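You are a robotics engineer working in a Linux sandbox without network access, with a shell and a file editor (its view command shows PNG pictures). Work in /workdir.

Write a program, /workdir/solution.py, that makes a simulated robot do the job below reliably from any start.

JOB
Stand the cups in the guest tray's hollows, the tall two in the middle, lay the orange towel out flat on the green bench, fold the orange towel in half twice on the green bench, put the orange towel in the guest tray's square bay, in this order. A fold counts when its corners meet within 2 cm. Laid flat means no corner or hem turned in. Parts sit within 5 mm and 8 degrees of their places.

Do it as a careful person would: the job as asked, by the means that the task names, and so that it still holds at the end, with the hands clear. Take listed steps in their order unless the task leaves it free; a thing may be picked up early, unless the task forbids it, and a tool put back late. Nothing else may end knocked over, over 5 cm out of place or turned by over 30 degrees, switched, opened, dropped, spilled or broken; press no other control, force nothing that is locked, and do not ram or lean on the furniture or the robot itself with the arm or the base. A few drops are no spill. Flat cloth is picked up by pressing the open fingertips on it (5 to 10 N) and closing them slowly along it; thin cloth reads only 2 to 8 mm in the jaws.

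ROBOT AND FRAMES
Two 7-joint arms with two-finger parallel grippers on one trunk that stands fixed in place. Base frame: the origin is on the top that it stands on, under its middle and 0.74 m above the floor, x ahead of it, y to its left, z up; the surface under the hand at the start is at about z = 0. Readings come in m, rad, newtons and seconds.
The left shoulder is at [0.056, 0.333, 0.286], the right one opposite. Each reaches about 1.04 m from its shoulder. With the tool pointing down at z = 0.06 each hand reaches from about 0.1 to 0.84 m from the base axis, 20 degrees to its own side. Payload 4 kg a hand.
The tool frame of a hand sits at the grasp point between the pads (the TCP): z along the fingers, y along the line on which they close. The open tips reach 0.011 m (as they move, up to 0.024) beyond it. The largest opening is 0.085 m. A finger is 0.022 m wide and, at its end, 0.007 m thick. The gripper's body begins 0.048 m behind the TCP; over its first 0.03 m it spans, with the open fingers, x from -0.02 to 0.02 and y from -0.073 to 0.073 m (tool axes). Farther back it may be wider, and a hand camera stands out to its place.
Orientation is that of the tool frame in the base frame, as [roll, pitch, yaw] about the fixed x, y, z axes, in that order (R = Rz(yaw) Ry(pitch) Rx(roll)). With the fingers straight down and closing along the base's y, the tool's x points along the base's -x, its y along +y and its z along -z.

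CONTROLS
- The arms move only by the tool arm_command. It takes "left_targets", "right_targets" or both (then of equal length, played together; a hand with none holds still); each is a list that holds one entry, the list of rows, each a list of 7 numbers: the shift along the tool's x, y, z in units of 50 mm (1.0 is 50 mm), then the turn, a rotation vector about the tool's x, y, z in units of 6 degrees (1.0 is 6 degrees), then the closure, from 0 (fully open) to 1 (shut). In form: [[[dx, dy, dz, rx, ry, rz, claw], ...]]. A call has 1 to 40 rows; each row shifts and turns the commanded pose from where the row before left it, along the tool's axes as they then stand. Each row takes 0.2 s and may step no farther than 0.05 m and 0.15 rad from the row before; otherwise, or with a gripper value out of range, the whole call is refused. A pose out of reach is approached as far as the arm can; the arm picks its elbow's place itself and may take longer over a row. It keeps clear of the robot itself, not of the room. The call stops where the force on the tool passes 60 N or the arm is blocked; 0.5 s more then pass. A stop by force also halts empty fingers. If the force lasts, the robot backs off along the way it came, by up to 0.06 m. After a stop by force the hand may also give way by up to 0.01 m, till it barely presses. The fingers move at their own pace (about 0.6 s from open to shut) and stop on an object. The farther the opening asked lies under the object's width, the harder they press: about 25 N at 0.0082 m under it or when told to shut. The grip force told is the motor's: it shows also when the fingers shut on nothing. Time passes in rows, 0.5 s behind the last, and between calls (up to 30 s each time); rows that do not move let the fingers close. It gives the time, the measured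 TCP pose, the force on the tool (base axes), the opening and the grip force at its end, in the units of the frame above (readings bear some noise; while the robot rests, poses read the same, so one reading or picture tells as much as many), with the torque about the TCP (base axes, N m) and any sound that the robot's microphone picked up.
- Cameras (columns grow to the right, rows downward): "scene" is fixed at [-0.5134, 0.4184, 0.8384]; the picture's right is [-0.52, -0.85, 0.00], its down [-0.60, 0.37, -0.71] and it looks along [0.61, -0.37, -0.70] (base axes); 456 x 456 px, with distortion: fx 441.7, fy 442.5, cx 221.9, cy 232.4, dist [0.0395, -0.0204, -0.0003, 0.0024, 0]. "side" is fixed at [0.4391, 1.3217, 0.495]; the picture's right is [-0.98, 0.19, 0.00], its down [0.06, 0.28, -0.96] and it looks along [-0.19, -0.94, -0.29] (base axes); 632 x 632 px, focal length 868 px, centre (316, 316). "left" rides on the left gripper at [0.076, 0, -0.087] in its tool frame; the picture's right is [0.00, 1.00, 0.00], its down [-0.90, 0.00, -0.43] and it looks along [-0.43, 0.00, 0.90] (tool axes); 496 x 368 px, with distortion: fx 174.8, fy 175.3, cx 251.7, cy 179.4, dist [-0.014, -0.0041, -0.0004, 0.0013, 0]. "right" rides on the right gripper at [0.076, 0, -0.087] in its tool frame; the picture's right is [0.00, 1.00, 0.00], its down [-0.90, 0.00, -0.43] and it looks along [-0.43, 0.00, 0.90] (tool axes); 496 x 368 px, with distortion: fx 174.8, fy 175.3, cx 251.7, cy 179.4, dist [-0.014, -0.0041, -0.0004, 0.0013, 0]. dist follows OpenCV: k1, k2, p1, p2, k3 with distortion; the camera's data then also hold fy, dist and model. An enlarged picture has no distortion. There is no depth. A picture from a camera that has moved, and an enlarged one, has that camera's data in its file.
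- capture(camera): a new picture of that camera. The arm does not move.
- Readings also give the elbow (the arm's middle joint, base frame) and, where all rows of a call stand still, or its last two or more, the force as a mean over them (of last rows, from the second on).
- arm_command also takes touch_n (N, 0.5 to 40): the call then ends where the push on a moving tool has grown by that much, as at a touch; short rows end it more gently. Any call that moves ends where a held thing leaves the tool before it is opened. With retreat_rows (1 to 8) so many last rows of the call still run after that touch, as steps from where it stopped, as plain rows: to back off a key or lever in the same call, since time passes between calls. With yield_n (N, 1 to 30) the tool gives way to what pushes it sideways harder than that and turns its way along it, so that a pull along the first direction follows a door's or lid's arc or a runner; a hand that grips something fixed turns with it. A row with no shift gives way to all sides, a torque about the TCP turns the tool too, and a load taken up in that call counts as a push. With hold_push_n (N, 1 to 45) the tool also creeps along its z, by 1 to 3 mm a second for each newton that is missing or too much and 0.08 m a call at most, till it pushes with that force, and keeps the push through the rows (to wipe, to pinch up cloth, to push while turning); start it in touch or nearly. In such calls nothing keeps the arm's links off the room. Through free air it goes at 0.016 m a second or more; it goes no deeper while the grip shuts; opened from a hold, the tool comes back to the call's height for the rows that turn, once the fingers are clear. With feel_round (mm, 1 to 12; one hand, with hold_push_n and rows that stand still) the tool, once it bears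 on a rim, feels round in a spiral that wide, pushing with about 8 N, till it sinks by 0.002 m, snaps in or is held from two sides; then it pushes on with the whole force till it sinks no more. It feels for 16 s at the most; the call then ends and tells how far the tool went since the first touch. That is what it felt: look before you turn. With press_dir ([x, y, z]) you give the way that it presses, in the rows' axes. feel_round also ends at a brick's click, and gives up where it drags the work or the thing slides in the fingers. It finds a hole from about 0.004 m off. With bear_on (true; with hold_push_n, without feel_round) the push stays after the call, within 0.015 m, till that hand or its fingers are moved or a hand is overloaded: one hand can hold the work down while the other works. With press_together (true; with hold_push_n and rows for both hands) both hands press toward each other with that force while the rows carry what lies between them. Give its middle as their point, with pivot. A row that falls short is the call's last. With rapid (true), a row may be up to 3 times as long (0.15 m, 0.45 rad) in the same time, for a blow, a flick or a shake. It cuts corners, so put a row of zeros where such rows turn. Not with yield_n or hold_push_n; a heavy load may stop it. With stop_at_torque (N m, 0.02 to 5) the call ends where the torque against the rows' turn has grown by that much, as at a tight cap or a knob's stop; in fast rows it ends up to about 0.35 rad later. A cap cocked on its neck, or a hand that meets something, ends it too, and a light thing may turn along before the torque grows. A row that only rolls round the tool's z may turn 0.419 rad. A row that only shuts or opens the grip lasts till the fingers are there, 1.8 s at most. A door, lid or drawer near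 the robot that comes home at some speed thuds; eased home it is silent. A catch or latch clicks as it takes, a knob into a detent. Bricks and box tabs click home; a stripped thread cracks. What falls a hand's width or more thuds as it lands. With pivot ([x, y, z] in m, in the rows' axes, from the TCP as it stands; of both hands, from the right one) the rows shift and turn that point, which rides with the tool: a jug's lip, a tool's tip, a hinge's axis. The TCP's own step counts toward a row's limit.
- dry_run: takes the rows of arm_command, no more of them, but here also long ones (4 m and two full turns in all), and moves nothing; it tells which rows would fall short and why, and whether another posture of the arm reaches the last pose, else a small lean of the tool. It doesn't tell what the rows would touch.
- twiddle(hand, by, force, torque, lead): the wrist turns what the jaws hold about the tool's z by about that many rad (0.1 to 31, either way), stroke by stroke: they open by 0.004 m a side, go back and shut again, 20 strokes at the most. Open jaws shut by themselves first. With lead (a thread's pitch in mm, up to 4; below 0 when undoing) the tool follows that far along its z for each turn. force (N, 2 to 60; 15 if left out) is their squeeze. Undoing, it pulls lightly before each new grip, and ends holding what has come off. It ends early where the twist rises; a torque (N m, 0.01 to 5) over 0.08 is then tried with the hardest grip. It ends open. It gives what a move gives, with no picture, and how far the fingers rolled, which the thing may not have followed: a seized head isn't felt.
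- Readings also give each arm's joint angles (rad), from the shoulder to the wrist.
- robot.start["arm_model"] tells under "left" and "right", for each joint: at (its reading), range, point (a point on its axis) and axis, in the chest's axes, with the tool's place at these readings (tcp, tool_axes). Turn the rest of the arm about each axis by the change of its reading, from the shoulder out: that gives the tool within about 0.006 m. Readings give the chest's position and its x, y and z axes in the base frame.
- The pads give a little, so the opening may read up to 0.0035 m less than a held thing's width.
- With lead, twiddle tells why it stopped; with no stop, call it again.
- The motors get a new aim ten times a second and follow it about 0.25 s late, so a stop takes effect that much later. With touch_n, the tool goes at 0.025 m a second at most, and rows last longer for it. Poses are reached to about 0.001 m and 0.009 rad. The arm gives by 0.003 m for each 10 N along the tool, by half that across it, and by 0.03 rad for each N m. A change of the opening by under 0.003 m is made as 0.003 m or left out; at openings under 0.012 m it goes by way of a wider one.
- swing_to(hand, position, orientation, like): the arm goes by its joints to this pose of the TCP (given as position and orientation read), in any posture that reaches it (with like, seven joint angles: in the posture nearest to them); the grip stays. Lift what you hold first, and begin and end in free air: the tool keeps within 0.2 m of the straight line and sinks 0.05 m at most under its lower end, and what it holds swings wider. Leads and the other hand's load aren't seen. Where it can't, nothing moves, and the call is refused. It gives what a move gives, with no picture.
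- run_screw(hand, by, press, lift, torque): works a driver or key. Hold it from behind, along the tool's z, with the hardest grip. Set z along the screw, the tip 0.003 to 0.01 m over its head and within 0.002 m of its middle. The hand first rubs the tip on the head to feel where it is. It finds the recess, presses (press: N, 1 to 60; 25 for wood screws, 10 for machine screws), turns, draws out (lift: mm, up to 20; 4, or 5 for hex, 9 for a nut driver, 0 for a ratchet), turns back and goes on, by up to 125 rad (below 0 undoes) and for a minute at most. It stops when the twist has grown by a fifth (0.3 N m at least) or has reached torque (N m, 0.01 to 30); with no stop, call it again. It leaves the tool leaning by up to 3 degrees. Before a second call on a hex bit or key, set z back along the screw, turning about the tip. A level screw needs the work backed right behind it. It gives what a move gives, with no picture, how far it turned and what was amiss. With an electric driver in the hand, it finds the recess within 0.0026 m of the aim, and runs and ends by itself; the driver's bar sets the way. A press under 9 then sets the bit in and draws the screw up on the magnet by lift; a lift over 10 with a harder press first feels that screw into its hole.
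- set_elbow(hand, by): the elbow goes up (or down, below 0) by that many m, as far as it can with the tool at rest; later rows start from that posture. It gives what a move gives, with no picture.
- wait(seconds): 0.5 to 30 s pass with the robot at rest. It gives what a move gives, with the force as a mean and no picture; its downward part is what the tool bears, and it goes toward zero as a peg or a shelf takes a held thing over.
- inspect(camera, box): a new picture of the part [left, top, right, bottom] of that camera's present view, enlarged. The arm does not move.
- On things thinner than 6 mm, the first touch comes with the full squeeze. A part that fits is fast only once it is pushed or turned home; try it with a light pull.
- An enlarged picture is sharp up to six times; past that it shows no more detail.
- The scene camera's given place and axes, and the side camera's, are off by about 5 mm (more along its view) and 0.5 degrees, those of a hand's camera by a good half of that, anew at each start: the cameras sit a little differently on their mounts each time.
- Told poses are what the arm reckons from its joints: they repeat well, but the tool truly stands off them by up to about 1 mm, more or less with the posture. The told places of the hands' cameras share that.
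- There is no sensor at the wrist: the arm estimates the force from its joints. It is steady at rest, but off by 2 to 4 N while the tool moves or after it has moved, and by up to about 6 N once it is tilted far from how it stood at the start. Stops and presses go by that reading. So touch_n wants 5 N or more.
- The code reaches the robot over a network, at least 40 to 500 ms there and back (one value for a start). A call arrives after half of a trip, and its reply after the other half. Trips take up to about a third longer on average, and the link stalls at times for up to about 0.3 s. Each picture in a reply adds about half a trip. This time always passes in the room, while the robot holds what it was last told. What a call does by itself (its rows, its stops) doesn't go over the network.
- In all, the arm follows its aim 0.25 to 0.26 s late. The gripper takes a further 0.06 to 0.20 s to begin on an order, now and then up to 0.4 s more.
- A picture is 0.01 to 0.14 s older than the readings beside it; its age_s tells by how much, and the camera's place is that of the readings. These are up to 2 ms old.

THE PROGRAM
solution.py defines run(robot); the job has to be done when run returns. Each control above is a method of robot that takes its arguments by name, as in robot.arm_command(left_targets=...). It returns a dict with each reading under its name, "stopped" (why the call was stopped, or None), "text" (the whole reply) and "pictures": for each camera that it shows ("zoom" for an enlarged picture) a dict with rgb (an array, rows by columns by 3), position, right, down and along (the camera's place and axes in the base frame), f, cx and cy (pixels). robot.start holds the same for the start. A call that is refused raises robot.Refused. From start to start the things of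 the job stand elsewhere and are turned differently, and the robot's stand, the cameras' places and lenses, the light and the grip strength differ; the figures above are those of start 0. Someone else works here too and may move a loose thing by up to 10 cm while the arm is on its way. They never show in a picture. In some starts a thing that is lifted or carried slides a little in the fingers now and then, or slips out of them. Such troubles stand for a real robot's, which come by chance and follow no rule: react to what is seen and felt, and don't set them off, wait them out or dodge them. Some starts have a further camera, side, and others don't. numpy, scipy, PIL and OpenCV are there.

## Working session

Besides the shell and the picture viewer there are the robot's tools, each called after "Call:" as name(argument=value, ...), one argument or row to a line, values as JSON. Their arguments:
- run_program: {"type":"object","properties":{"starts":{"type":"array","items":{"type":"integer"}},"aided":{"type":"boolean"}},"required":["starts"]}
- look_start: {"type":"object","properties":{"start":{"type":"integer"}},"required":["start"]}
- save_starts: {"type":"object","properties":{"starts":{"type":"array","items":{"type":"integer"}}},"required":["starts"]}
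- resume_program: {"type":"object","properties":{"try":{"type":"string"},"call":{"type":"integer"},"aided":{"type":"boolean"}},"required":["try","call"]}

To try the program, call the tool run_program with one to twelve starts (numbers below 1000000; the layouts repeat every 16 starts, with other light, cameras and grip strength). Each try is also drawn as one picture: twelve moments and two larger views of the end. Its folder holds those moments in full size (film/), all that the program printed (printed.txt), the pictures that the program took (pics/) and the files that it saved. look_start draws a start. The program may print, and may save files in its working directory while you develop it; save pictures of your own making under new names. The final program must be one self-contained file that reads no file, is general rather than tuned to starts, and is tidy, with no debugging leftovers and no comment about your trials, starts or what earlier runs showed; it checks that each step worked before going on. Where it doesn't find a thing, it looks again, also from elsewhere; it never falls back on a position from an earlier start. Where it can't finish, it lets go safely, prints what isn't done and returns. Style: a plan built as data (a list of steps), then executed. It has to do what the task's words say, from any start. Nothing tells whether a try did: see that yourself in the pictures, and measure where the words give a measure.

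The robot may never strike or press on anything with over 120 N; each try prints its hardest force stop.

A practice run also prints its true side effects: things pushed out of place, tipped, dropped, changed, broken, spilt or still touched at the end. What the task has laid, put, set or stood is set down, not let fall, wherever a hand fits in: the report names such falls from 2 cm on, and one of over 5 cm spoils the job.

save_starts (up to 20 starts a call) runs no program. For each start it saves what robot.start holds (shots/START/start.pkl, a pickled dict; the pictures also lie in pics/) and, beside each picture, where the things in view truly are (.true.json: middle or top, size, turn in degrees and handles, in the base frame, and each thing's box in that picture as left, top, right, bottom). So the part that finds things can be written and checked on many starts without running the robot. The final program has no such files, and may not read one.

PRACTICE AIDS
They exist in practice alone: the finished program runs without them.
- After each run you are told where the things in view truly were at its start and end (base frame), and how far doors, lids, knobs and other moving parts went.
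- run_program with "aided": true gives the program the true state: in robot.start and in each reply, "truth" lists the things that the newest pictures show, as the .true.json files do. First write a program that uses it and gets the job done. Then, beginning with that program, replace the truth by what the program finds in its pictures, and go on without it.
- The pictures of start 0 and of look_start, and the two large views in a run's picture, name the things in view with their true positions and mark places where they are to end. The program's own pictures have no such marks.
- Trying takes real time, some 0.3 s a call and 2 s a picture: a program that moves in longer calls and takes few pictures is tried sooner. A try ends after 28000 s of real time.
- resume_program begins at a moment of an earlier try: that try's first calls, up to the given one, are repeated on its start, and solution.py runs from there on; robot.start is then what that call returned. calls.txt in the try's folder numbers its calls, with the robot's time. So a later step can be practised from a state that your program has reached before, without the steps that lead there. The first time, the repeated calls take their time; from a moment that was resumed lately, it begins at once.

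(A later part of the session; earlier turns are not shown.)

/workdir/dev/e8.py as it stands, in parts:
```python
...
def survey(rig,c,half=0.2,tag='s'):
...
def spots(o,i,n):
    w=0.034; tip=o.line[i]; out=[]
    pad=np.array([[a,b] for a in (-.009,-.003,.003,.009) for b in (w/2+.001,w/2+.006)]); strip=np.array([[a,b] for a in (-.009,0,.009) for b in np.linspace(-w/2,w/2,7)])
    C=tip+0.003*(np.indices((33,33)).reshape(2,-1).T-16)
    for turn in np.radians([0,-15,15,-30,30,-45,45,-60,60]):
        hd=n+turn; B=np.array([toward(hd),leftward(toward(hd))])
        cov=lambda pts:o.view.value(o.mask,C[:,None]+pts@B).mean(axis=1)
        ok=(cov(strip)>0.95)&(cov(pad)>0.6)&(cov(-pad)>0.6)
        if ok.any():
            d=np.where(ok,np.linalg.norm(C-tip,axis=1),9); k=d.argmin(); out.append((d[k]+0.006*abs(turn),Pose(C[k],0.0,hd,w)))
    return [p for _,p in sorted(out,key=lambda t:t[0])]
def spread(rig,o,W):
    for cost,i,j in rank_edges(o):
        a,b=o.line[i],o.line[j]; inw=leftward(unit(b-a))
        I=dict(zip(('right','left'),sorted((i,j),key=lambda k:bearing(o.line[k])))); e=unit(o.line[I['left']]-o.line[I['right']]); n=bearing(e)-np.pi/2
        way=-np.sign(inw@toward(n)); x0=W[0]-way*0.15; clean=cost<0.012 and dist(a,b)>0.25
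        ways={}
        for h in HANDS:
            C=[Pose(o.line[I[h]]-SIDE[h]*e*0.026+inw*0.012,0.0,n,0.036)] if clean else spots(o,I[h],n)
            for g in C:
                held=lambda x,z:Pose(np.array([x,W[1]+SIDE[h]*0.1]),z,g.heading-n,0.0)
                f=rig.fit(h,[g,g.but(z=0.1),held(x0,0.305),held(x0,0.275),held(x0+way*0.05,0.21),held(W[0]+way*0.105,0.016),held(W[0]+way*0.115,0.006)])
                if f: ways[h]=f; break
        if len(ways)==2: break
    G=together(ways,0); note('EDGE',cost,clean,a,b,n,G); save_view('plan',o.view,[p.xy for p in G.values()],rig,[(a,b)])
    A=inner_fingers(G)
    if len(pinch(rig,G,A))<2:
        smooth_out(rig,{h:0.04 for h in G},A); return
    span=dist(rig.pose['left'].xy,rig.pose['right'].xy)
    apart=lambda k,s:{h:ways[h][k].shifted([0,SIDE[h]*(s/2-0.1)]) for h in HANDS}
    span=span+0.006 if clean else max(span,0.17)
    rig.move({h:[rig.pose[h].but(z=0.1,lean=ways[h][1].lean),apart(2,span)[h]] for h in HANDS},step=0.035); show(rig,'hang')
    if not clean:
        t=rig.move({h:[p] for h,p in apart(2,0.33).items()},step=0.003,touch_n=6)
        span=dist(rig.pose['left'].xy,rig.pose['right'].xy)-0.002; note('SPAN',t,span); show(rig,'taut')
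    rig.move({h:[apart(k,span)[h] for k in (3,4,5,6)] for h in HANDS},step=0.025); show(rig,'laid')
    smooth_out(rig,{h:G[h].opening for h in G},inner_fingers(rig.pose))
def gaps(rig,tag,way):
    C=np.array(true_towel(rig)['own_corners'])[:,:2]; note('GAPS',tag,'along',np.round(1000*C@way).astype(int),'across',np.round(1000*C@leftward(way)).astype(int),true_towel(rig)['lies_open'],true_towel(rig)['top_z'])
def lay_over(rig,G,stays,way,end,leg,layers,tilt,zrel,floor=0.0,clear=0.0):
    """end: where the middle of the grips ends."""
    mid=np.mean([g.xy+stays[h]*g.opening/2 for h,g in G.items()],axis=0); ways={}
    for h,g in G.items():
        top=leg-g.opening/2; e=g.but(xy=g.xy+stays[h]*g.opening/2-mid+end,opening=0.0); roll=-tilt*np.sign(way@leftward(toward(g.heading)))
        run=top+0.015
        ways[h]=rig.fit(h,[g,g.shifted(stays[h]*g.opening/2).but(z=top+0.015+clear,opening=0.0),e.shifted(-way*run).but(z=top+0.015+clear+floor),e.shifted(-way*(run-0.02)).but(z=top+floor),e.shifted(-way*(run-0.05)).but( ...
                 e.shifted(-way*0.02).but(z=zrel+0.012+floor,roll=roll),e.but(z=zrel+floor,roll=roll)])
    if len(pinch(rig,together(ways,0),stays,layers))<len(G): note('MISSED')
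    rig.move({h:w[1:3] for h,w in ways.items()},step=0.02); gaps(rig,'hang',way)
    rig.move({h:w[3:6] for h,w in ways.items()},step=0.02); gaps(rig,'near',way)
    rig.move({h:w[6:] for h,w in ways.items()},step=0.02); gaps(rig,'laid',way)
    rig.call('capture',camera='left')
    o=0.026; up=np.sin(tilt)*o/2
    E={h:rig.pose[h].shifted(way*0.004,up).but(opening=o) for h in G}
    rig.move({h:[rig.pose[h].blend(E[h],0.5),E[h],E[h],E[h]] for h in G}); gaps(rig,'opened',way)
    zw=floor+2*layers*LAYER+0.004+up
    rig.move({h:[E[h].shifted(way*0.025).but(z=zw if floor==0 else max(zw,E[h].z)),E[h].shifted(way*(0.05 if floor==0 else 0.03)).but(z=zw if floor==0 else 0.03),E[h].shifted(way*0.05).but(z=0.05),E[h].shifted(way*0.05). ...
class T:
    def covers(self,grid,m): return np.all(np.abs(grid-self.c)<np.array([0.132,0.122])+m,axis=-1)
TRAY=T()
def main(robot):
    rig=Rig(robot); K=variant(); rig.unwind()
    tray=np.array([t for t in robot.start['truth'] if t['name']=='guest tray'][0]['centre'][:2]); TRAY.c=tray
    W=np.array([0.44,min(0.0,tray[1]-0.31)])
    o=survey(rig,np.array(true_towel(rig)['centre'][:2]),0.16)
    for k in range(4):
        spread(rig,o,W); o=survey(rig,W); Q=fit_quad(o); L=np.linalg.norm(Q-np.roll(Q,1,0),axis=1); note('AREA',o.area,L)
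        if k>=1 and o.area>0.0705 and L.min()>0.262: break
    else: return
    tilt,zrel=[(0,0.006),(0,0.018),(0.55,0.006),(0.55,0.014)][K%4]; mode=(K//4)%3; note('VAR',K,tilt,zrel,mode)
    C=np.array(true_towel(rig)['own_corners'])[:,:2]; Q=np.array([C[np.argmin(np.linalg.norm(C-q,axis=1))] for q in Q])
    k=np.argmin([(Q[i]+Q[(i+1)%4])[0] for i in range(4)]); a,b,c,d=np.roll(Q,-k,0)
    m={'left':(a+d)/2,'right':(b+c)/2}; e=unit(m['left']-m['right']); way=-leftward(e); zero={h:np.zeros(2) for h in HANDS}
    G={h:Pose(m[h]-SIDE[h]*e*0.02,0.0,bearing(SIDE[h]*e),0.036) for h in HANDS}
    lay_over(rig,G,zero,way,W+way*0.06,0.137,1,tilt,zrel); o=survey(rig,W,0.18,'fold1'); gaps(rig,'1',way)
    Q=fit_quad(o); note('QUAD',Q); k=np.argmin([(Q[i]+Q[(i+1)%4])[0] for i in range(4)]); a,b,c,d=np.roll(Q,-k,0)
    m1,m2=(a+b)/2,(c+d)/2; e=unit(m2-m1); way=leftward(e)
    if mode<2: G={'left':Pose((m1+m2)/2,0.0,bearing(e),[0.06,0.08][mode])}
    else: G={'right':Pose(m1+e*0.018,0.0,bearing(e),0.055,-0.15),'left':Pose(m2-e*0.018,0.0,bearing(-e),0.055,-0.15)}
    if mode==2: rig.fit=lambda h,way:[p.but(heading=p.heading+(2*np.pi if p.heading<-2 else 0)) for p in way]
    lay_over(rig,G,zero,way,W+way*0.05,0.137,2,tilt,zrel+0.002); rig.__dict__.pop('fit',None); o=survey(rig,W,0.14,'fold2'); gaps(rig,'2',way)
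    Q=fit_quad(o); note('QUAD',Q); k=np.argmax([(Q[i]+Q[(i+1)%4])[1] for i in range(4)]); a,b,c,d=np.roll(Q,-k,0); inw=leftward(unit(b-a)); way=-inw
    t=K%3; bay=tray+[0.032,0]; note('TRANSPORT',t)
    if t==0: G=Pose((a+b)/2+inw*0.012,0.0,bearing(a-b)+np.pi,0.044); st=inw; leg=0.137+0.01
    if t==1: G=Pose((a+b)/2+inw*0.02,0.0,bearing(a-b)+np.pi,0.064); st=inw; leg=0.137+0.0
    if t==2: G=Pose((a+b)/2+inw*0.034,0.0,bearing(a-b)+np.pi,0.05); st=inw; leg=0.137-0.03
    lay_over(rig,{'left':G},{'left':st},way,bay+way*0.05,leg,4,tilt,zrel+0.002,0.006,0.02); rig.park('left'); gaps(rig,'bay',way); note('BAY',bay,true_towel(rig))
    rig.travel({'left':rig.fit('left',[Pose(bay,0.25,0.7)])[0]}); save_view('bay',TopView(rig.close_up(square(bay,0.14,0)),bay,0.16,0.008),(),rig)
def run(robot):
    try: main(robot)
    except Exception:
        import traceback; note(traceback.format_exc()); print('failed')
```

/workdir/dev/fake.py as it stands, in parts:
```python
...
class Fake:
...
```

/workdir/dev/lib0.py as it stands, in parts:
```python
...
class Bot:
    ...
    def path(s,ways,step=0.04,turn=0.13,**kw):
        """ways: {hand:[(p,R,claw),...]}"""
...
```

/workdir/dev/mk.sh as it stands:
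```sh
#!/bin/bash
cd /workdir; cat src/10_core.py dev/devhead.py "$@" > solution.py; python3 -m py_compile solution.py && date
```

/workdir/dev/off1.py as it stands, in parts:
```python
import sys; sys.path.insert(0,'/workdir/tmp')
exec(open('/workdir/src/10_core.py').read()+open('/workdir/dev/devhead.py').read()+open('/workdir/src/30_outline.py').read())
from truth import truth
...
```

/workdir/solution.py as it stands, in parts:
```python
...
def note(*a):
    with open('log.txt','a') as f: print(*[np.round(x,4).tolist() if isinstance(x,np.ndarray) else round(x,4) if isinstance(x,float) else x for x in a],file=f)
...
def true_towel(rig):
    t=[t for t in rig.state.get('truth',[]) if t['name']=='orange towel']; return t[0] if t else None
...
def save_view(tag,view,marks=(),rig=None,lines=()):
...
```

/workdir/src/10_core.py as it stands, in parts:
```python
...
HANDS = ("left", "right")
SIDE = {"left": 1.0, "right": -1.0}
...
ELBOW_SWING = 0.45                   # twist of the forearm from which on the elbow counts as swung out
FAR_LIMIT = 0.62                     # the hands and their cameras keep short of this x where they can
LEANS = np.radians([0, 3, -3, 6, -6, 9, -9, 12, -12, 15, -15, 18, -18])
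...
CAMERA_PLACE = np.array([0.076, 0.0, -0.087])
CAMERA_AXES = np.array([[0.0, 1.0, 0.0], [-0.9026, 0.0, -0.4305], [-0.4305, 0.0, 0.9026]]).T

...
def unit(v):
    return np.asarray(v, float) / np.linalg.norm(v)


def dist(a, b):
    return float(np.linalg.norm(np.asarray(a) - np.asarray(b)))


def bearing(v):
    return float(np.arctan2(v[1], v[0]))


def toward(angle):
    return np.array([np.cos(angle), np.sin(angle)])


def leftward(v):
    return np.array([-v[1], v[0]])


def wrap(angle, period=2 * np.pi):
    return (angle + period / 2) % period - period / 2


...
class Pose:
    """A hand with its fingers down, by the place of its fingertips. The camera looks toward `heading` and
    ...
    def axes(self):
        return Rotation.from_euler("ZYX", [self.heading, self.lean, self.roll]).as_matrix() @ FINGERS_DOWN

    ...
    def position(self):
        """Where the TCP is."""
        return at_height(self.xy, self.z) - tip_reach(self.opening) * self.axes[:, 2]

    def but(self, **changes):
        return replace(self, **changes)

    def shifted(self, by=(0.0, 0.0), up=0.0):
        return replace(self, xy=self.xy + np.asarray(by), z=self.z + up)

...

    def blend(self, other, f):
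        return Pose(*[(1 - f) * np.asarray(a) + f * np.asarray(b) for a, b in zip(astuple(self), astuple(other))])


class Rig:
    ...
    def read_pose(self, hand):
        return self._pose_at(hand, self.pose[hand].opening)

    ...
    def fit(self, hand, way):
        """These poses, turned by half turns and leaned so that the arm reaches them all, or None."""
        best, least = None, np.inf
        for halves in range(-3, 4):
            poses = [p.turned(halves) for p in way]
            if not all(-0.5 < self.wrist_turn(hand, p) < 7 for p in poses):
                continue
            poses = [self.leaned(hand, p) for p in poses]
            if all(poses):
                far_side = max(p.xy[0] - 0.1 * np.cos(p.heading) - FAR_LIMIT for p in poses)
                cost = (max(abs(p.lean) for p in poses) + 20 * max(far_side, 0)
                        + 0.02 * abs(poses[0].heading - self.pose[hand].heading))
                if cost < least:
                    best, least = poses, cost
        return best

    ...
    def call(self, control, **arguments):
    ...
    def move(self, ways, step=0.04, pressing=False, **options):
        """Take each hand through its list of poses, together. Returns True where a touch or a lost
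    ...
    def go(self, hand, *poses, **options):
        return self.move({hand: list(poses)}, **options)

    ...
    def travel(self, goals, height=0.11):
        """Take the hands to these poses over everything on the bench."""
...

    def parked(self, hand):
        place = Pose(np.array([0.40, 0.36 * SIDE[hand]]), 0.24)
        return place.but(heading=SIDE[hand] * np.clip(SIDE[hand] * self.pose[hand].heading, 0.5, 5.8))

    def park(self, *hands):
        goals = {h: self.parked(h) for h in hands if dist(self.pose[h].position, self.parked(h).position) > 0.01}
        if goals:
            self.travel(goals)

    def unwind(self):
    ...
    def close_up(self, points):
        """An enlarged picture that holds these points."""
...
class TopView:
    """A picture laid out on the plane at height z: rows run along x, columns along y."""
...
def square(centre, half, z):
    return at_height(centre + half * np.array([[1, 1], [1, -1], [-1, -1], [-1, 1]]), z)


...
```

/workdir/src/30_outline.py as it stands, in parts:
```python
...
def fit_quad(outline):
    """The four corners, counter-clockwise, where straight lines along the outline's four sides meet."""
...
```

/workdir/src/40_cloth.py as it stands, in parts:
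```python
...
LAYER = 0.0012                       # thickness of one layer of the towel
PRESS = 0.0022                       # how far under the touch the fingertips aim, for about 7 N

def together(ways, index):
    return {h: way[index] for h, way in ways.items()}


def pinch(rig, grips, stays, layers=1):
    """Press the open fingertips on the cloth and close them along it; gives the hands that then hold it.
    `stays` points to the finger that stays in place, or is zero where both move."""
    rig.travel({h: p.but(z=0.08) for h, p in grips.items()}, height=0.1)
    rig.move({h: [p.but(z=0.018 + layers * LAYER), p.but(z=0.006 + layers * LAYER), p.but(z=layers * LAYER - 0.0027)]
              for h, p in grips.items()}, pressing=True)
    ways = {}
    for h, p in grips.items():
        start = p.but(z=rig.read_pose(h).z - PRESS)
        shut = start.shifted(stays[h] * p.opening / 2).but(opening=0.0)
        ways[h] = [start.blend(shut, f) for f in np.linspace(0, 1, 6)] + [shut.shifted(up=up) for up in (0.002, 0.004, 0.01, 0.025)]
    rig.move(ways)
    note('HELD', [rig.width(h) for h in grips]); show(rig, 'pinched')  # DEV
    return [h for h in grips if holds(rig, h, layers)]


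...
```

View /workdir/tmp/m.png

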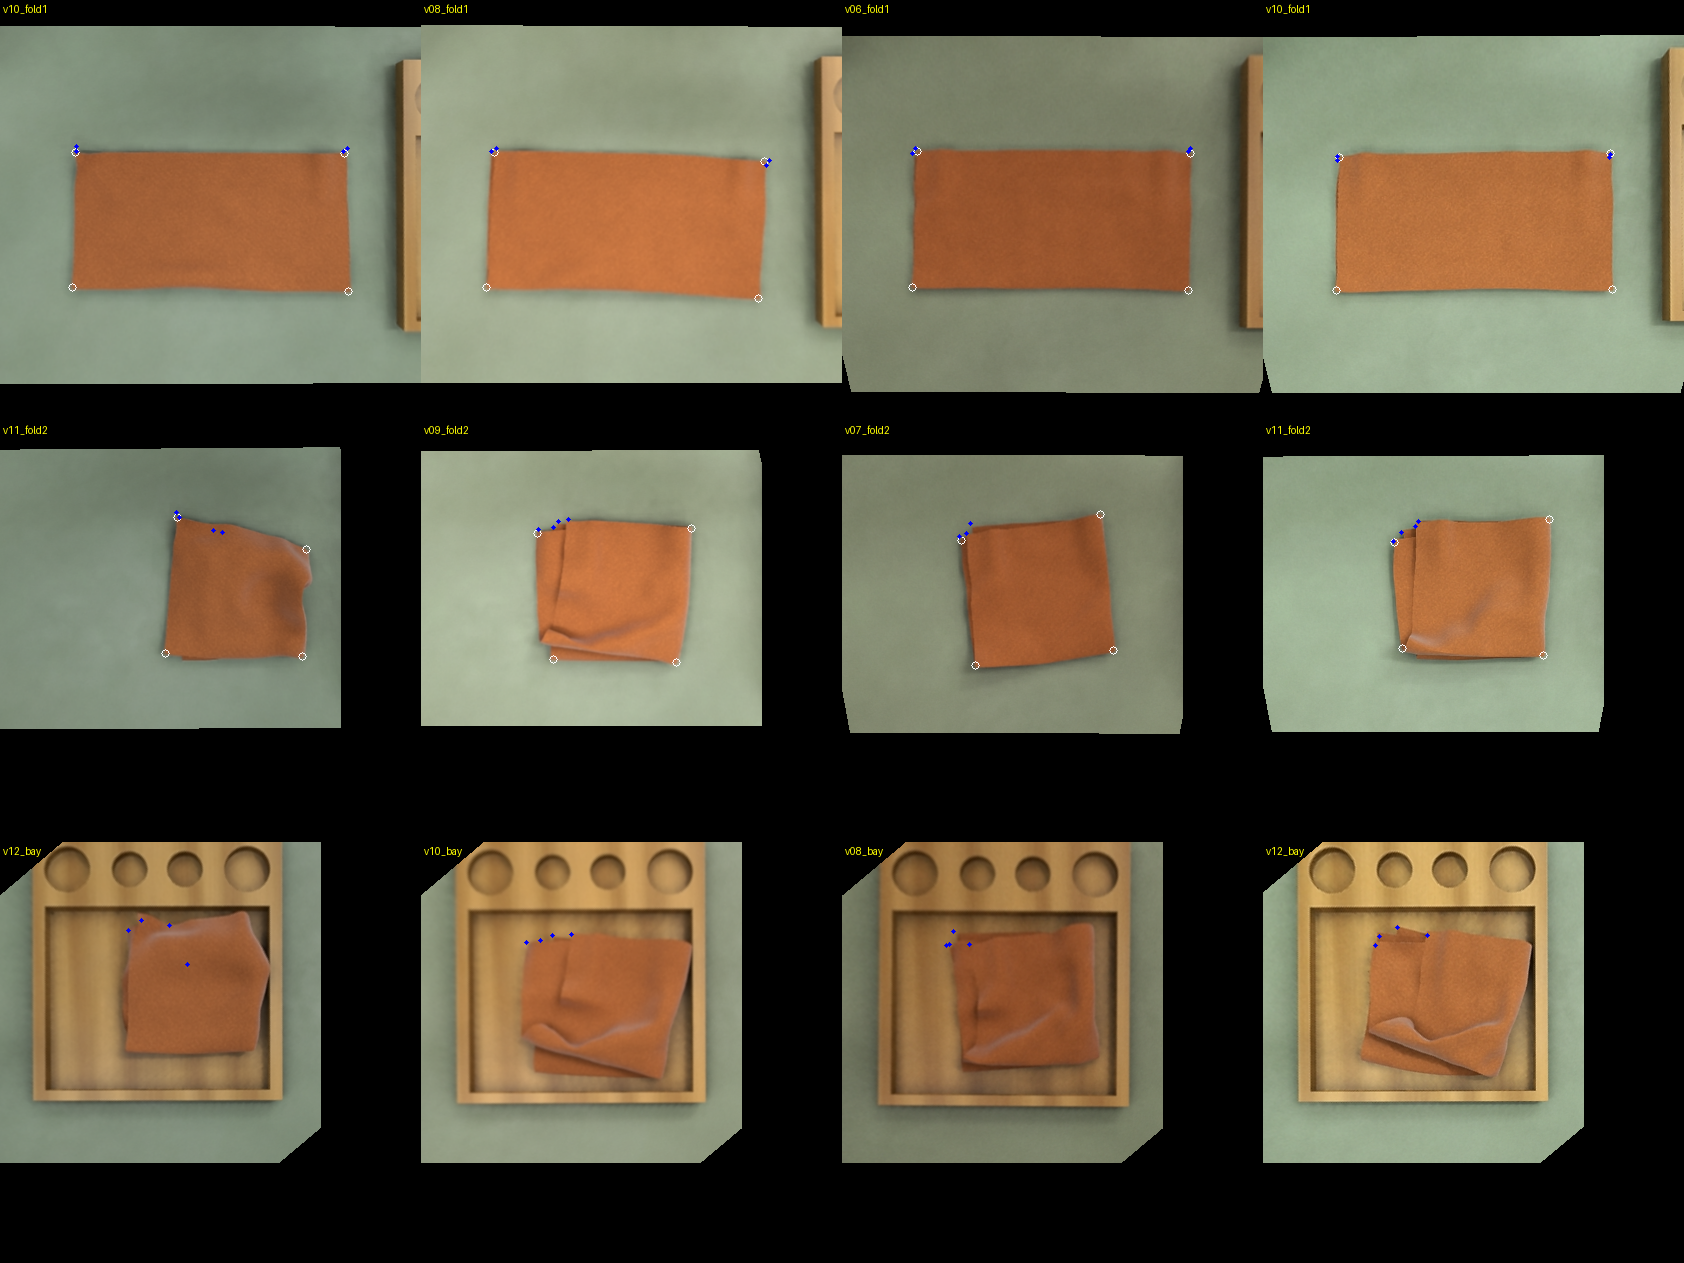

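```bash
cd /workdir; grep -v '^  t' runs/010_start8/log.txt | tail -n 26 | head -n 14| cut -c1-200; grep '^  t' runs/010_start8/log.txt | tail -n 13 | head -n 5| cut -c1-260; for k in 0 5 7; do grep -m1 EDGE runs/010_start$k/log.txt | sed 's/np.float64//g' | cut -c1-330; grep '^  t' runs/010_start$k/log.txt | grep -m1 -B1 'w0.0 ' | cut -c1-250; done; python3 - <<'E'
import sys; sys.path.insert(0,'dev')
from PIL import Image
fs=[f'runs/010_start{k}/{n}.png' for k in (0,5,7) for n in('v02_plan','v03_s')]+['runs/010_start8/v05_s.png','runs/010_start8/v06_fold1.png']
W=Image.new('RGB',(1600,800))
for i,f in enumerate(fs):
    im=Image.open(f).convert('RGB'); w,h=im.size; W.paste(im.crop((w//2-200,h//2-200,w//2+200,h//2+200)),(400*(i%4),400*(i//4)))
W.save('tmp/m.png')
E
```

```text
GAPS laid along [401, 385, 416, 372] across [45, -228, -232, 28] 0.46 0.017
GAPS opened along [402, 384, 416, 372] across [45, -228, -232, 28] 0.48 0.024
GAPS wiped along [439, 386, 418, 408] across [56, -212, -220, 41] 0.5 0.017
TOWEL fold1 [[0.435, 0.082, 0.005], [0.398, -0.189, 0.011], [0.43, -0.195, 0.001], [0.405, 0.065, 0.015]] 0.5 0.017
GAPS 1 along [439, 386, 418, 408] across [56, -212, -220, 41] 0.5 0.017
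QUAD [[0.4089, -0.1961], [0.5206, -0.207], [0.5444, 0.0682], [0.3911, 0.0882]]
Traceback (most recent call last):
  File "solution.py", line 639, in run
    try: main(robot)
         ~~~~^^^^^^^
  File "solution.py", line 630, in main
    lay_over(rig,G,zero,way,W+way*0.05,0.137,2,tilt,zrel+0.002); rig.__dict__.pop('fit',None); o=survey(rig,W,0.14,'fold2'); gaps(rig,'2',way)
    ~~~~~~~~^^^^^^^^^^^^^^^^^^^^^^^^^^^^^^^^^^^^^^^^^^^^^^^^^^^
  File "solution.py", line 597, in lay_over
  t 61.5 arm | l [0.3256,0.0301,0.1032] F[-0.5,-0.4,-1.1] w0.0363 g0.1 ez0.65 q[0.6,0.5,-0.4,1.9,0.3,0.7,2.0] | r [0.4006,-0.3601,0.2505] F[-0.9,2.8,-0.9] w0.085 g0.1 ez0.70 q[0.1,0.1,0.3,1.9,-0.0,1.1,0.1]  
EDGE 0.0429 False [0.3354, -0.2481] [0.5369, -0.1871] -1.2769 {'left': Pose(xy=array([ 0.51294385, -0.19612551]), z=0.0, heading=(1.8646688649280405), opening=0.034, lean=(0.0), roll=-0.0), 'right': Pose(xy=array([ 0.35941919, -0.25111394]), z=0.0, heading=(-1.2769237886617526), opening=0.034, lean=(0.0), roll=0.0)}
  t 15.8 arm | l [0.5131,-0.1967,0.0254] F[-1.9,2.3,5.8] w0.0339 g0.8 ez0.43 q[0.8,1.2,-0.0,0.7,0.0,1.3,0.4] | r [0.3621,-0.2506,0.0253] F[0.2,-0.8,11.9] w0.0351 g2.1 ez0.64 q[0.1,0.6,-0.2,2.3,0.4,0.3,1.2]  
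  t 18.7 arm | l [0.4956,-0.2006,0.0483] F[0.7,-1.2,-2.3] w0.0027 g24.5 ez0.45 q[0.9,1.2,-0.0,0.7,0.0,1.3,0.4] | r [0.376,-0.2466,0.0484] F[-2.2,-0.4,-2.4] w0.0 g11.1 ez0.65 q[0.1,0.5,-0.3,2.2,0.3,0.4,1.3]  
EDGE 0.0441 False [0.4134, -0.3029] [0.5508, -0.1508] -0.7347 {'left': Pose(xy=array([ 0.5238098 , -0.16877533]), z=0.0, heading=(2.406848559752383), opening=0.034, lean=(0.0), roll=-0.0), 'right': Pose(xy=array([ 0.4193851 , -0.28487833]), z=0.0, heading=(-1.5201422572348582), opening=0.034, lean=(0.0), roll=0.0)}
  t 17.6 arm | l [0.5239,-0.1692,0.0256] F[-0.1,3.1,6.9] w0.0344 g0.3 ez0.45 q[0.9,1.2,0.2,0.8,-0.2,1.2,0.0] | r [0.4203,-0.2851,0.0251] F[-2.0,-0.7,11.8] w0.0349 g1.2 ez0.62 q[0.0,0.6,-0.1,2.1,0.2,0.4,1.3]  
  t 20.5 arm | l [0.5125,-0.1809,0.0481] F[0.2,2.9,-0.3] w0.0036 g26.7 ez0.45 q[0.9,1.2,0.2,0.7,-0.2,1.3,-0.0] | r [0.4366,-0.2835,0.0485] F[0.3,-0.3,1.8] w0.0 g15.5 ez0.64 q[0.0,0.6,-0.2,2.1,0.2,0.5,1.3] stopped in row 10 (right hand): the held thin
EDGE 0.0487 False [0.3087, -0.349] [0.5175, -0.3121] -1.3958 {'left': Pose(xy=array([ 0.49648502, -0.30609155]), z=0.0, heading=(1.7457579493669657), opening=0.034, lean=(0.20943951023931956), roll=-0.0), 'right': Pose(xy=array([ 0.33266445, -0.34600457]), z=0.0, heading=(-4.275627970013471), opening=0.034, lean=(0.0), roll=-0.0
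  t 18.1 arm | l [0.496,-0.3028,0.0264] F[-0.4,0.6,5.7] w0.0336 g0.7 ez0.40 q[0.9,1.3,-0.1,0.5,-0.1,1.1,0.5] | r [0.3339,-0.3454,0.025] F[0.9,0.8,8.0] w0.0332 g1.1 ez0.64 q[-0.0,0.6,0.1,2.4,-0.2,0.2,-0.9]  
  t 20.8 arm | l [0.4781,-0.3046,0.0489] F[1.6,0.2,-0.5] w0.0032 g33.2 ez0.43 q[0.9,1.2,-0.1,0.6,-0.0,1.1,0.5] | r [0.3485,-0.3385,0.048] F[2.0,-0.6,-1.5] w0.0 g23.5 ez0.66 q[0.1,0.5,0.1,2.4,-0.2,0.3,-0.9] stopped in row 10 (right hand): the held thi
```

View /workdir/tmp/m.png

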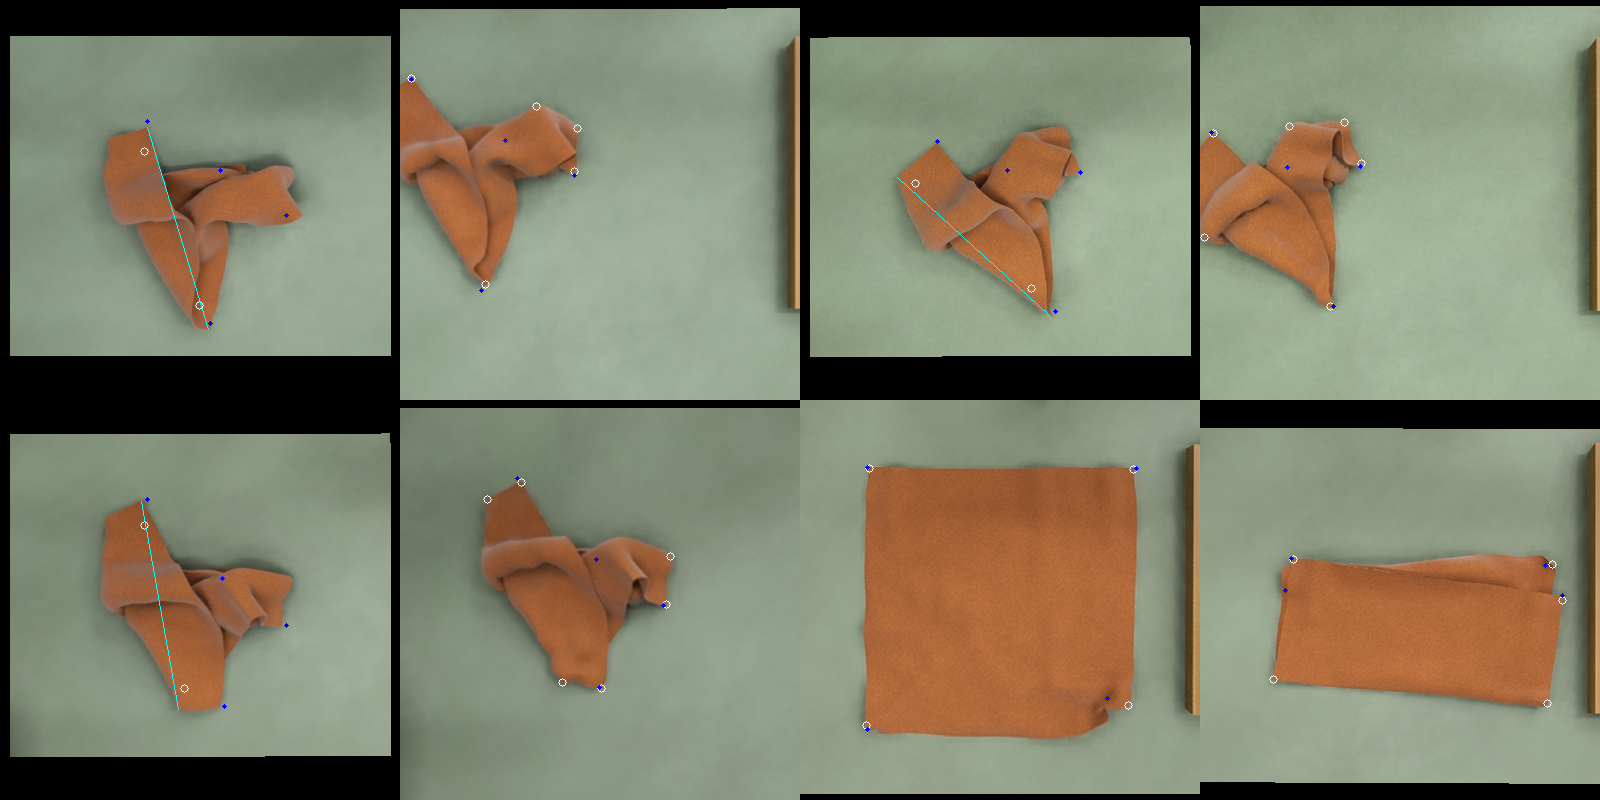

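```bash
cd /workdir; python3 - <<'E'
from PIL import Image,ImageDraw
import glob,re
fs=[]
for k in (0,13,2,3,4,5,6,7,8,9,10):
    areas=[float(x) for x in re.findall(r'AREA (\S+)',open(f'runs/010_start{k}/log.txt').read())]
    S=sorted(glob.glob(f'runs/010_start{k}/v*_s.png'))[-len(areas):]
    fs+=[(f,a) for f,a in zip(S,areas) if a>0.05]
W=Image.new('RGB',(7*250,4*250))
for i,(f,a) in enumerate(fs[:28]):
    im=Image.open(f).convert('RGB'); w,h=im.size; im=im.crop((w//2-170,h//2-170,w//2+170,h//2+170)).resize((250,250),Image.LANCZOS); ImageDraw.Draw(im).text((2,2),f[9:-4]+f' {a}',fill=(0,0,255)); W.paste(im,(250*(i%7),250*(i//7)))
W.save('tmp/m.png'); print(len(fs))
E
```

```text
25
```

View /workdir/tmp/m.png

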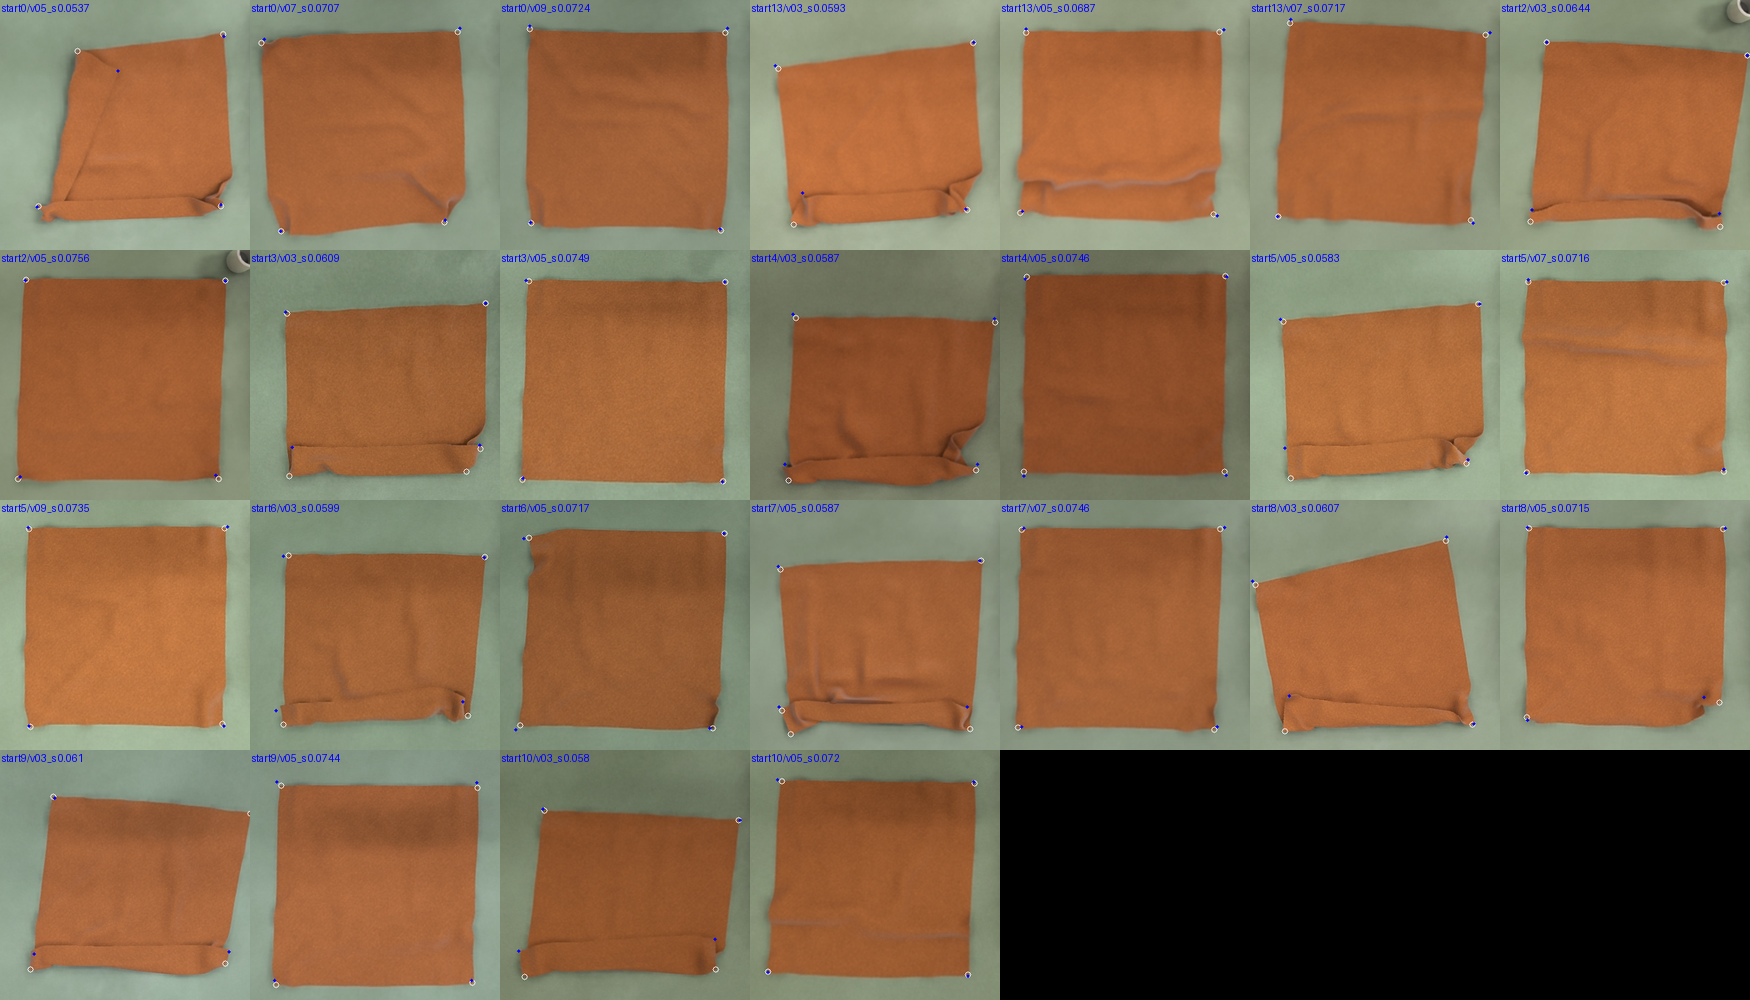

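```bash
cd /workdir; python3 - <<'E'
s=open('src/10_core.py').read()
s=s.replace('''    def parked(self, hand):
        place = Pose(np.array([0.40, 0.36 * SIDE[hand]]), 0.24)
        return place.but(heading=SIDE[hand] * np.clip(SIDE[hand] * self.pose[hand].heading, 0.5, 5.8))

    def park(self, *hands):
        goals = {h: self.parked(h) for h in hands if dist(self.pose[h].position, self.parked(h).position) > 0.01}
        if goals:
            self.travel(goals)
''','''    def parked(self, hand, heading):
        return Pose(np.array([0.38, 0.48 * SIDE[hand]]), 0.22, SIDE[hand] * np.clip(SIDE[hand] * heading, 0.7, 6.3))

    def park(self, hand):
        goal = self.parked(hand, self.pose[hand].heading)
        if dist(self.pose[hand].position, goal.position) > 0.01:
            self.travel({hand: goal})

    def approach(self, goals):
        """Travel so that the hands do their turning while they are well apart."""
        self.park("right")
        if "right" not in goals:
            return self.travel(goals)
        left = goals.get("left", self.parked("left", self.pose["left"].heading))
        self.travel({"left": left, "right": self.parked("right", goals["right"].heading)})
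        self.travel({"right": goals["right"]})
''')
s=s.replace('''    def blend(self, other, f):
        return Pose(''','''    def gap_to(self, other):
        """The room between this hand and the other one."""
        mine, theirs = (p.position + HAND_BALLS[:, :3] @ p.axes.T for p in (self, other))
        return (np.linalg.norm(mine[:, None] - theirs, axis=-1) - HAND_BALLS[:, 3] - HAND_BALLS[:, 3:]).min()

    def blend(self, other, f):
        return Pose(''')
s=s.replace('''CAMERA_AXES =''','''HAND_BALLS = np.array([[0, 0.05, -0.065, 0.025], [0, -0.05, -0.065, 0.025], [*CAMERA_PLACE, 0.035]]
                      + [[0, 0, -back, 0.05] for back in (0.11, 0.17, 0.24, 0.31)])
CAMERA_AXES =''')
s=s.replace('''                far_side = max(p.xy[0] - 0.1 * np.cos(p.heading) - FAR_LIMIT for p in poses)
''','''                far_side = max(p.farthest() for p in poses) - FAR_LIMIT
''')
s=s.replace('''    def gap_to(self''','''    def farthest(self):
        return (self.position[0] + HAND_BALLS[:, :3] @ self.axes[0] + HAND_BALLS[:, 3]).max()

    def gap_to(self''')
s=s.replace('FAR_LIMIT = 0.62 ','FAR_LIMIT = 0.64 ')
open('src/10_core.py','w').write(s)
s=open('src/40_cloth.py').read()
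s=s.replace("rig.travel({h: p.but(z=0.08) for h, p in grips.items()}, height=0.1)","rig.approach({h: p.but(z=0.1) for h, p in grips.items()})").replace('PRESS = 0.0022  ','PRESS = 0.0026  ')
open('src/40_cloth.py','w').write(s)
s=open('src/30_outline.py').read()
s+='''

def corner_lacks(outline, quad):
    """For each corner of the quad, how far short of it the cloth ends."""
    return np.linalg.norm(outline.line[:, None] - quad, axis=-1).min(axis=0)
'''
open('src/30_outline.py','w').write(s)
s=open('dev/e8.py').read()
s=s.replace("    w=0.034; tip","    w=0.044; tip")
s=s.replace("way=-np.sign(inw@toward(n)); x0=W[0]-way*0.15; clean=cost<0.012 and dist(a,b)>0.25","clean=cost<0.012 and dist(a,b)>0.25; way=-np.sign(inw@toward(n))*(1 if clean else -1); x0=W[0]-way*0.135")
s=s.replace("held(W[0]+way*0.105,0.016),held(W[0]+way*0.115,0.006)","held(W[0]+way*0.115,0.016),held(W[0]+way*0.125,0.006)")
s=s.replace("        if len(ways)==2: break","        if len(ways)==2 and ways['left'][0].gap_to(ways['right'][0])>0.005: break")
a=s.index('def lay_over'); b=s.index('class T:')
s=s[:a]+'''def lay_over(rig,G,stays,way,end,leg,layers,tilt,zrel,floor=0.0,clear=0.0):
    mid=np.mean([g.xy+stays[h]*g.opening/2 for h,g in G.items()],axis=0); ways={}
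    for h,g in G.items():
        top=leg-g.opening/2; e=g.but(xy=g.xy+stays[h]*g.opening/2-mid+end,opening=0.0); roll=-tilt*np.sign(way@leftward(toward(g.heading)))
        run=top+0.015
        ways[h]=rig.fit(h,[g,g.shifted(stays[h]*g.opening/2).but(z=top+0.015+clear,opening=0.0),e.shifted(-way*run).but(z=top+0.015+clear+floor),e.shifted(-way*(run-0.02)).but(z=top+floor),e.shifted(-way*(run-0.05)).but(z=top-0.022+floor,roll=roll/2),
                 e.shifted(-way*0.02).but(z=zrel+0.012+floor,roll=roll),e.but(z=zrel+floor,roll=roll)])
    pinch(rig,together(ways,0),stays,layers)
    rig.move({h:w[1:3] for h,w in ways.items()},step=0.02); gaps(rig,'hang',way)
    rig.move({h:w[3:] for h,w in ways.items()},step=0.02); gaps(rig,'laid',way)
    o=0.03; S={h:rig.pose[h] for h in G}
    E={h:S[h].shifted(way*0.003,np.sin(tilt)*0.009).but(opening=o) for h in G}
    rig.move({h:[S[h].blend(E[h],0.5),E[h],E[h]] for h in G}); gaps(rig,'opened',way)
    out=(0.05*np.sin(tilt),0.05*np.cos(tilt)) if tilt else (0.035,0.004)
    rig.move({h:[E[h].shifted(way*out[0],out[1]),E[h].shifted(way*out[0]).but(z=0.07),E[h].shifted(way*0.05).but(z=0.11,roll=0.0)] for h in G},step=0.015); gaps(rig,'left',way)
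def iron(rig,corner,inw):
    way=rig.fit('left',[Pose(corner+inw*0.062,0.0,bearing(inw)+np.pi/2,0.004)]); p=way[0]
    rig.approach({'left':p.but(z=0.1)}); rig.go('left',p.but(z=0.02),p.but(z=0.006),p.but(z=-0.0015),pressing=True)
    s=p.but(z=rig.read_pose('left').z-0.0015); e=s.shifted(-inw*0.03).but(opening=0.064)
    rig.go('left',*[s.blend(e,f) for f in np.linspace(0,1,10)],e.shifted(up=0.003),e.shifted(up=0.02),e.but(z=0.1))
'''+s[b:]
a=s.index("    for k in range(4):\n        spread"); b=s.index('def run(robot)')
s=s[:a]+'''    def judge(o):
        Q=fit_quad(o); L=np.linalg.norm(Q-np.roll(Q,1,0),axis=1); lack=corner_lacks(o,Q); note('AREA',o.area,L,lack,true_towel(rig)['lies_open']); return Q,L,lack
    for k in range(5):
        spread(rig,o,W); o=survey(rig,W); Q,L,lack=judge(o)
        for _ in range(2):
            if o.area>0.069 and lack.max()>0.008:
                i=lack.argmax(); note('IRON',i); iron(rig,Q[i],unit(Q.mean(0)-Q[i])); o=survey(rig,W,tag='iron'); Q,L,lack=judge(o)
        if o.area>0.0715 and L.min()>0.263 and lack.max()<0.012: break
    else: return
    w2,tilt,zrel,off=[(0.06,0.78,0.012,0),(0.075,0.78,0.012,0),(0.06,0.5,0.016,0),(0.06,0.78,0.012,0.02)][K%4]; t=(K//4)%3; note('VAR',K,w2,tilt,zrel,off,t)
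    k=np.argmin([(Q[i]+Q[(i+1)%4])[0] for i in range(4)]); a,b,c,d=np.roll(Q,-k,0)
    m={'left':(a+d)/2,'right':(b+c)/2}; e=unit(m['left']-m['right']); way=-leftward(e); zero={h:np.zeros(2) for h in HANDS}
    G={h:Pose(m[h]-SIDE[h]*e*0.02,0.0,bearing(SIDE[h]*e),0.036) for h in HANDS}
    lay_over(rig,G,zero,way,W+way*0.06,0.137,1,0,0.012); o=survey(rig,W,0.18,'fold1'); gaps(rig,'1',way)
    Q=fit_quad(o); k=np.argmin([(Q[i]+Q[(i+1)%4])[0] for i in range(4)]); a,b,c,d=np.roll(Q,-k,0)
    m1,m2=(a+b)/2,(c+d)/2; e=unit(m2-m1); way=leftward(e)
    lay_over(rig,{'left':Pose((m1+m2)/2-e*off,0.0,bearing(e),w2)},zero,way,W+way*0.04,0.137,2,tilt,zrel); o=survey(rig,W,0.14,'fold2'); gaps(rig,'2',way)
    Q=fit_quad(o); note('QUAD',Q); k=np.argmax([(Q[i]+Q[(i+1)%4])[1] for i in range(4)]); a,b,c,d=np.roll(Q,-k,0); inw=leftward(unit(b-a)); way=-inw
    bay=tray+[0.032,0]
    if t==2:
        lay_over(rig,{'left':Pose((a+b)/2+inw*0.02,0.0,bearing(a-b)+np.pi,0.064)},{'left':inw},way,bay+way*0.04,0.137,4,0.6,0.016,0.006,0.02)
    else:
        w=[0.07,0.085][K%2]; turn=wrap(bearing(a-b),np.pi/2); g=Pose(Q.mean(0),0.0,turn+t*np.pi/2,w); e=Pose(bay,0.07,t*np.pi/2,0.0)
        P=rig.fit('left',[g,g.but(z=0.075,opening=0.0),e.but(z=0.075),e.but(z=0.03)]); pinch(rig,{'left':P[0]},zero,4)
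        rig.go('left',*P[1:3],step=0.025); gaps(rig,'hang',way); rig.call('capture',camera='left')
        rig.go('left',P[3],P[3].but(z=0.013),step=0.01); gaps(rig,'laid',way)
        s=P[3].but(z=0.006+4*LAYER-0.001); E=s.but(opening=w)
        rig.go('left',*[s.blend(E,f) for f in np.linspace(0,1,9)],E.shifted(up=0.003),E.shifted(up=0.02),E.but(z=0.11))
    gaps(rig,'bay',way); note('BAY',bay,true_towel(rig)['centre'])
    rig.travel({'left':rig.fit('left',[Pose(bay,0.25,0.7)])[0]}); save_view('bay',TopView(rig.close_up(square(bay,0.14,0)),bay,0.16,0.008),(),rig)
'''+s[b:]
open('dev/e9.py','w').write(s)
E
dev/mk.sh src/30_outline.py src/40_cloth.py dev/e9.py
cat > dev/fk.py <<'E'
import sys,os; sys.path[:0]=['/workdir','/workdir/dev','/workdir/tmp']
import solution,fake,glob,pickle,time
run,k,K=sys.argv[1],int(sys.argv[2]),sys.argv[3]
os.makedirs(f'/workdir/tmp/fk_start{K}',exist_ok=True); os.chdir(f'/workdir/tmp/fk_start{K}'); open('log.txt','w')
v=[f for f in sorted(glob.glob(f'/workdir/runs/{run}_start{k}/v*.pkl')) if 'plan' not in f]
r=fake.Fake(k,v); r.start['truth']=r.st['truth']=[pickle.load(open(v[0],'rb'))['truth'],{'name':'guest tray','centre':[0.42,0.23,0]}]
t=time.time(); solution.run(r); print(time.time()-t, r.t)
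os.system("grep -v '^  t\\|^TOWEL\\|^GAPS\\|^HELD\\|^EDGE' log.txt | cut -c1-200")
E
python3 dev/fk.py 010 4 4; python3 dev/fk.py 010 0 9 | tail -n 12
```

```text
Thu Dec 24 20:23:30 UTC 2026
SPAN True 0.1976
AREA 0.0587 [0.2731, 0.2192, 0.2595, 0.2337] [0.0027, 0.0009, 0.0223, 0.0046] 0.78
AREA 0.0746 [0.2737, 0.2693, 0.2722, 0.2745] [0.003, 0.0019, 0.0043, 0.0029] 0.99
VAR 4 0.06 0.78 0.012 0 1
QUAD [[0.3663, 0.0104], [0.3763, -0.1333], [0.5196, -0.1177], [0.5024, 0.0228]]
BAY [0.452, 0.23] [0.436, -0.057, 0.004]
0.4640657901763916 125.39999999999995
    try: main(robot)
         ~~~~^^^^^^^
  File "/workdir/solution.py", line 643, in main
    spread(rig,o,W); o=survey(rig,W); Q,L,lack=judge(o)
                       ~~~~~~^^^^^^^
  File "/workdir/solution.py", line 570, in survey
    if o.whole: break
       ^^^^^^^
AttributeError: 'NoneType' object has no attribute 'whole'

failed
0.9244306087493896 191.70000000000005
```

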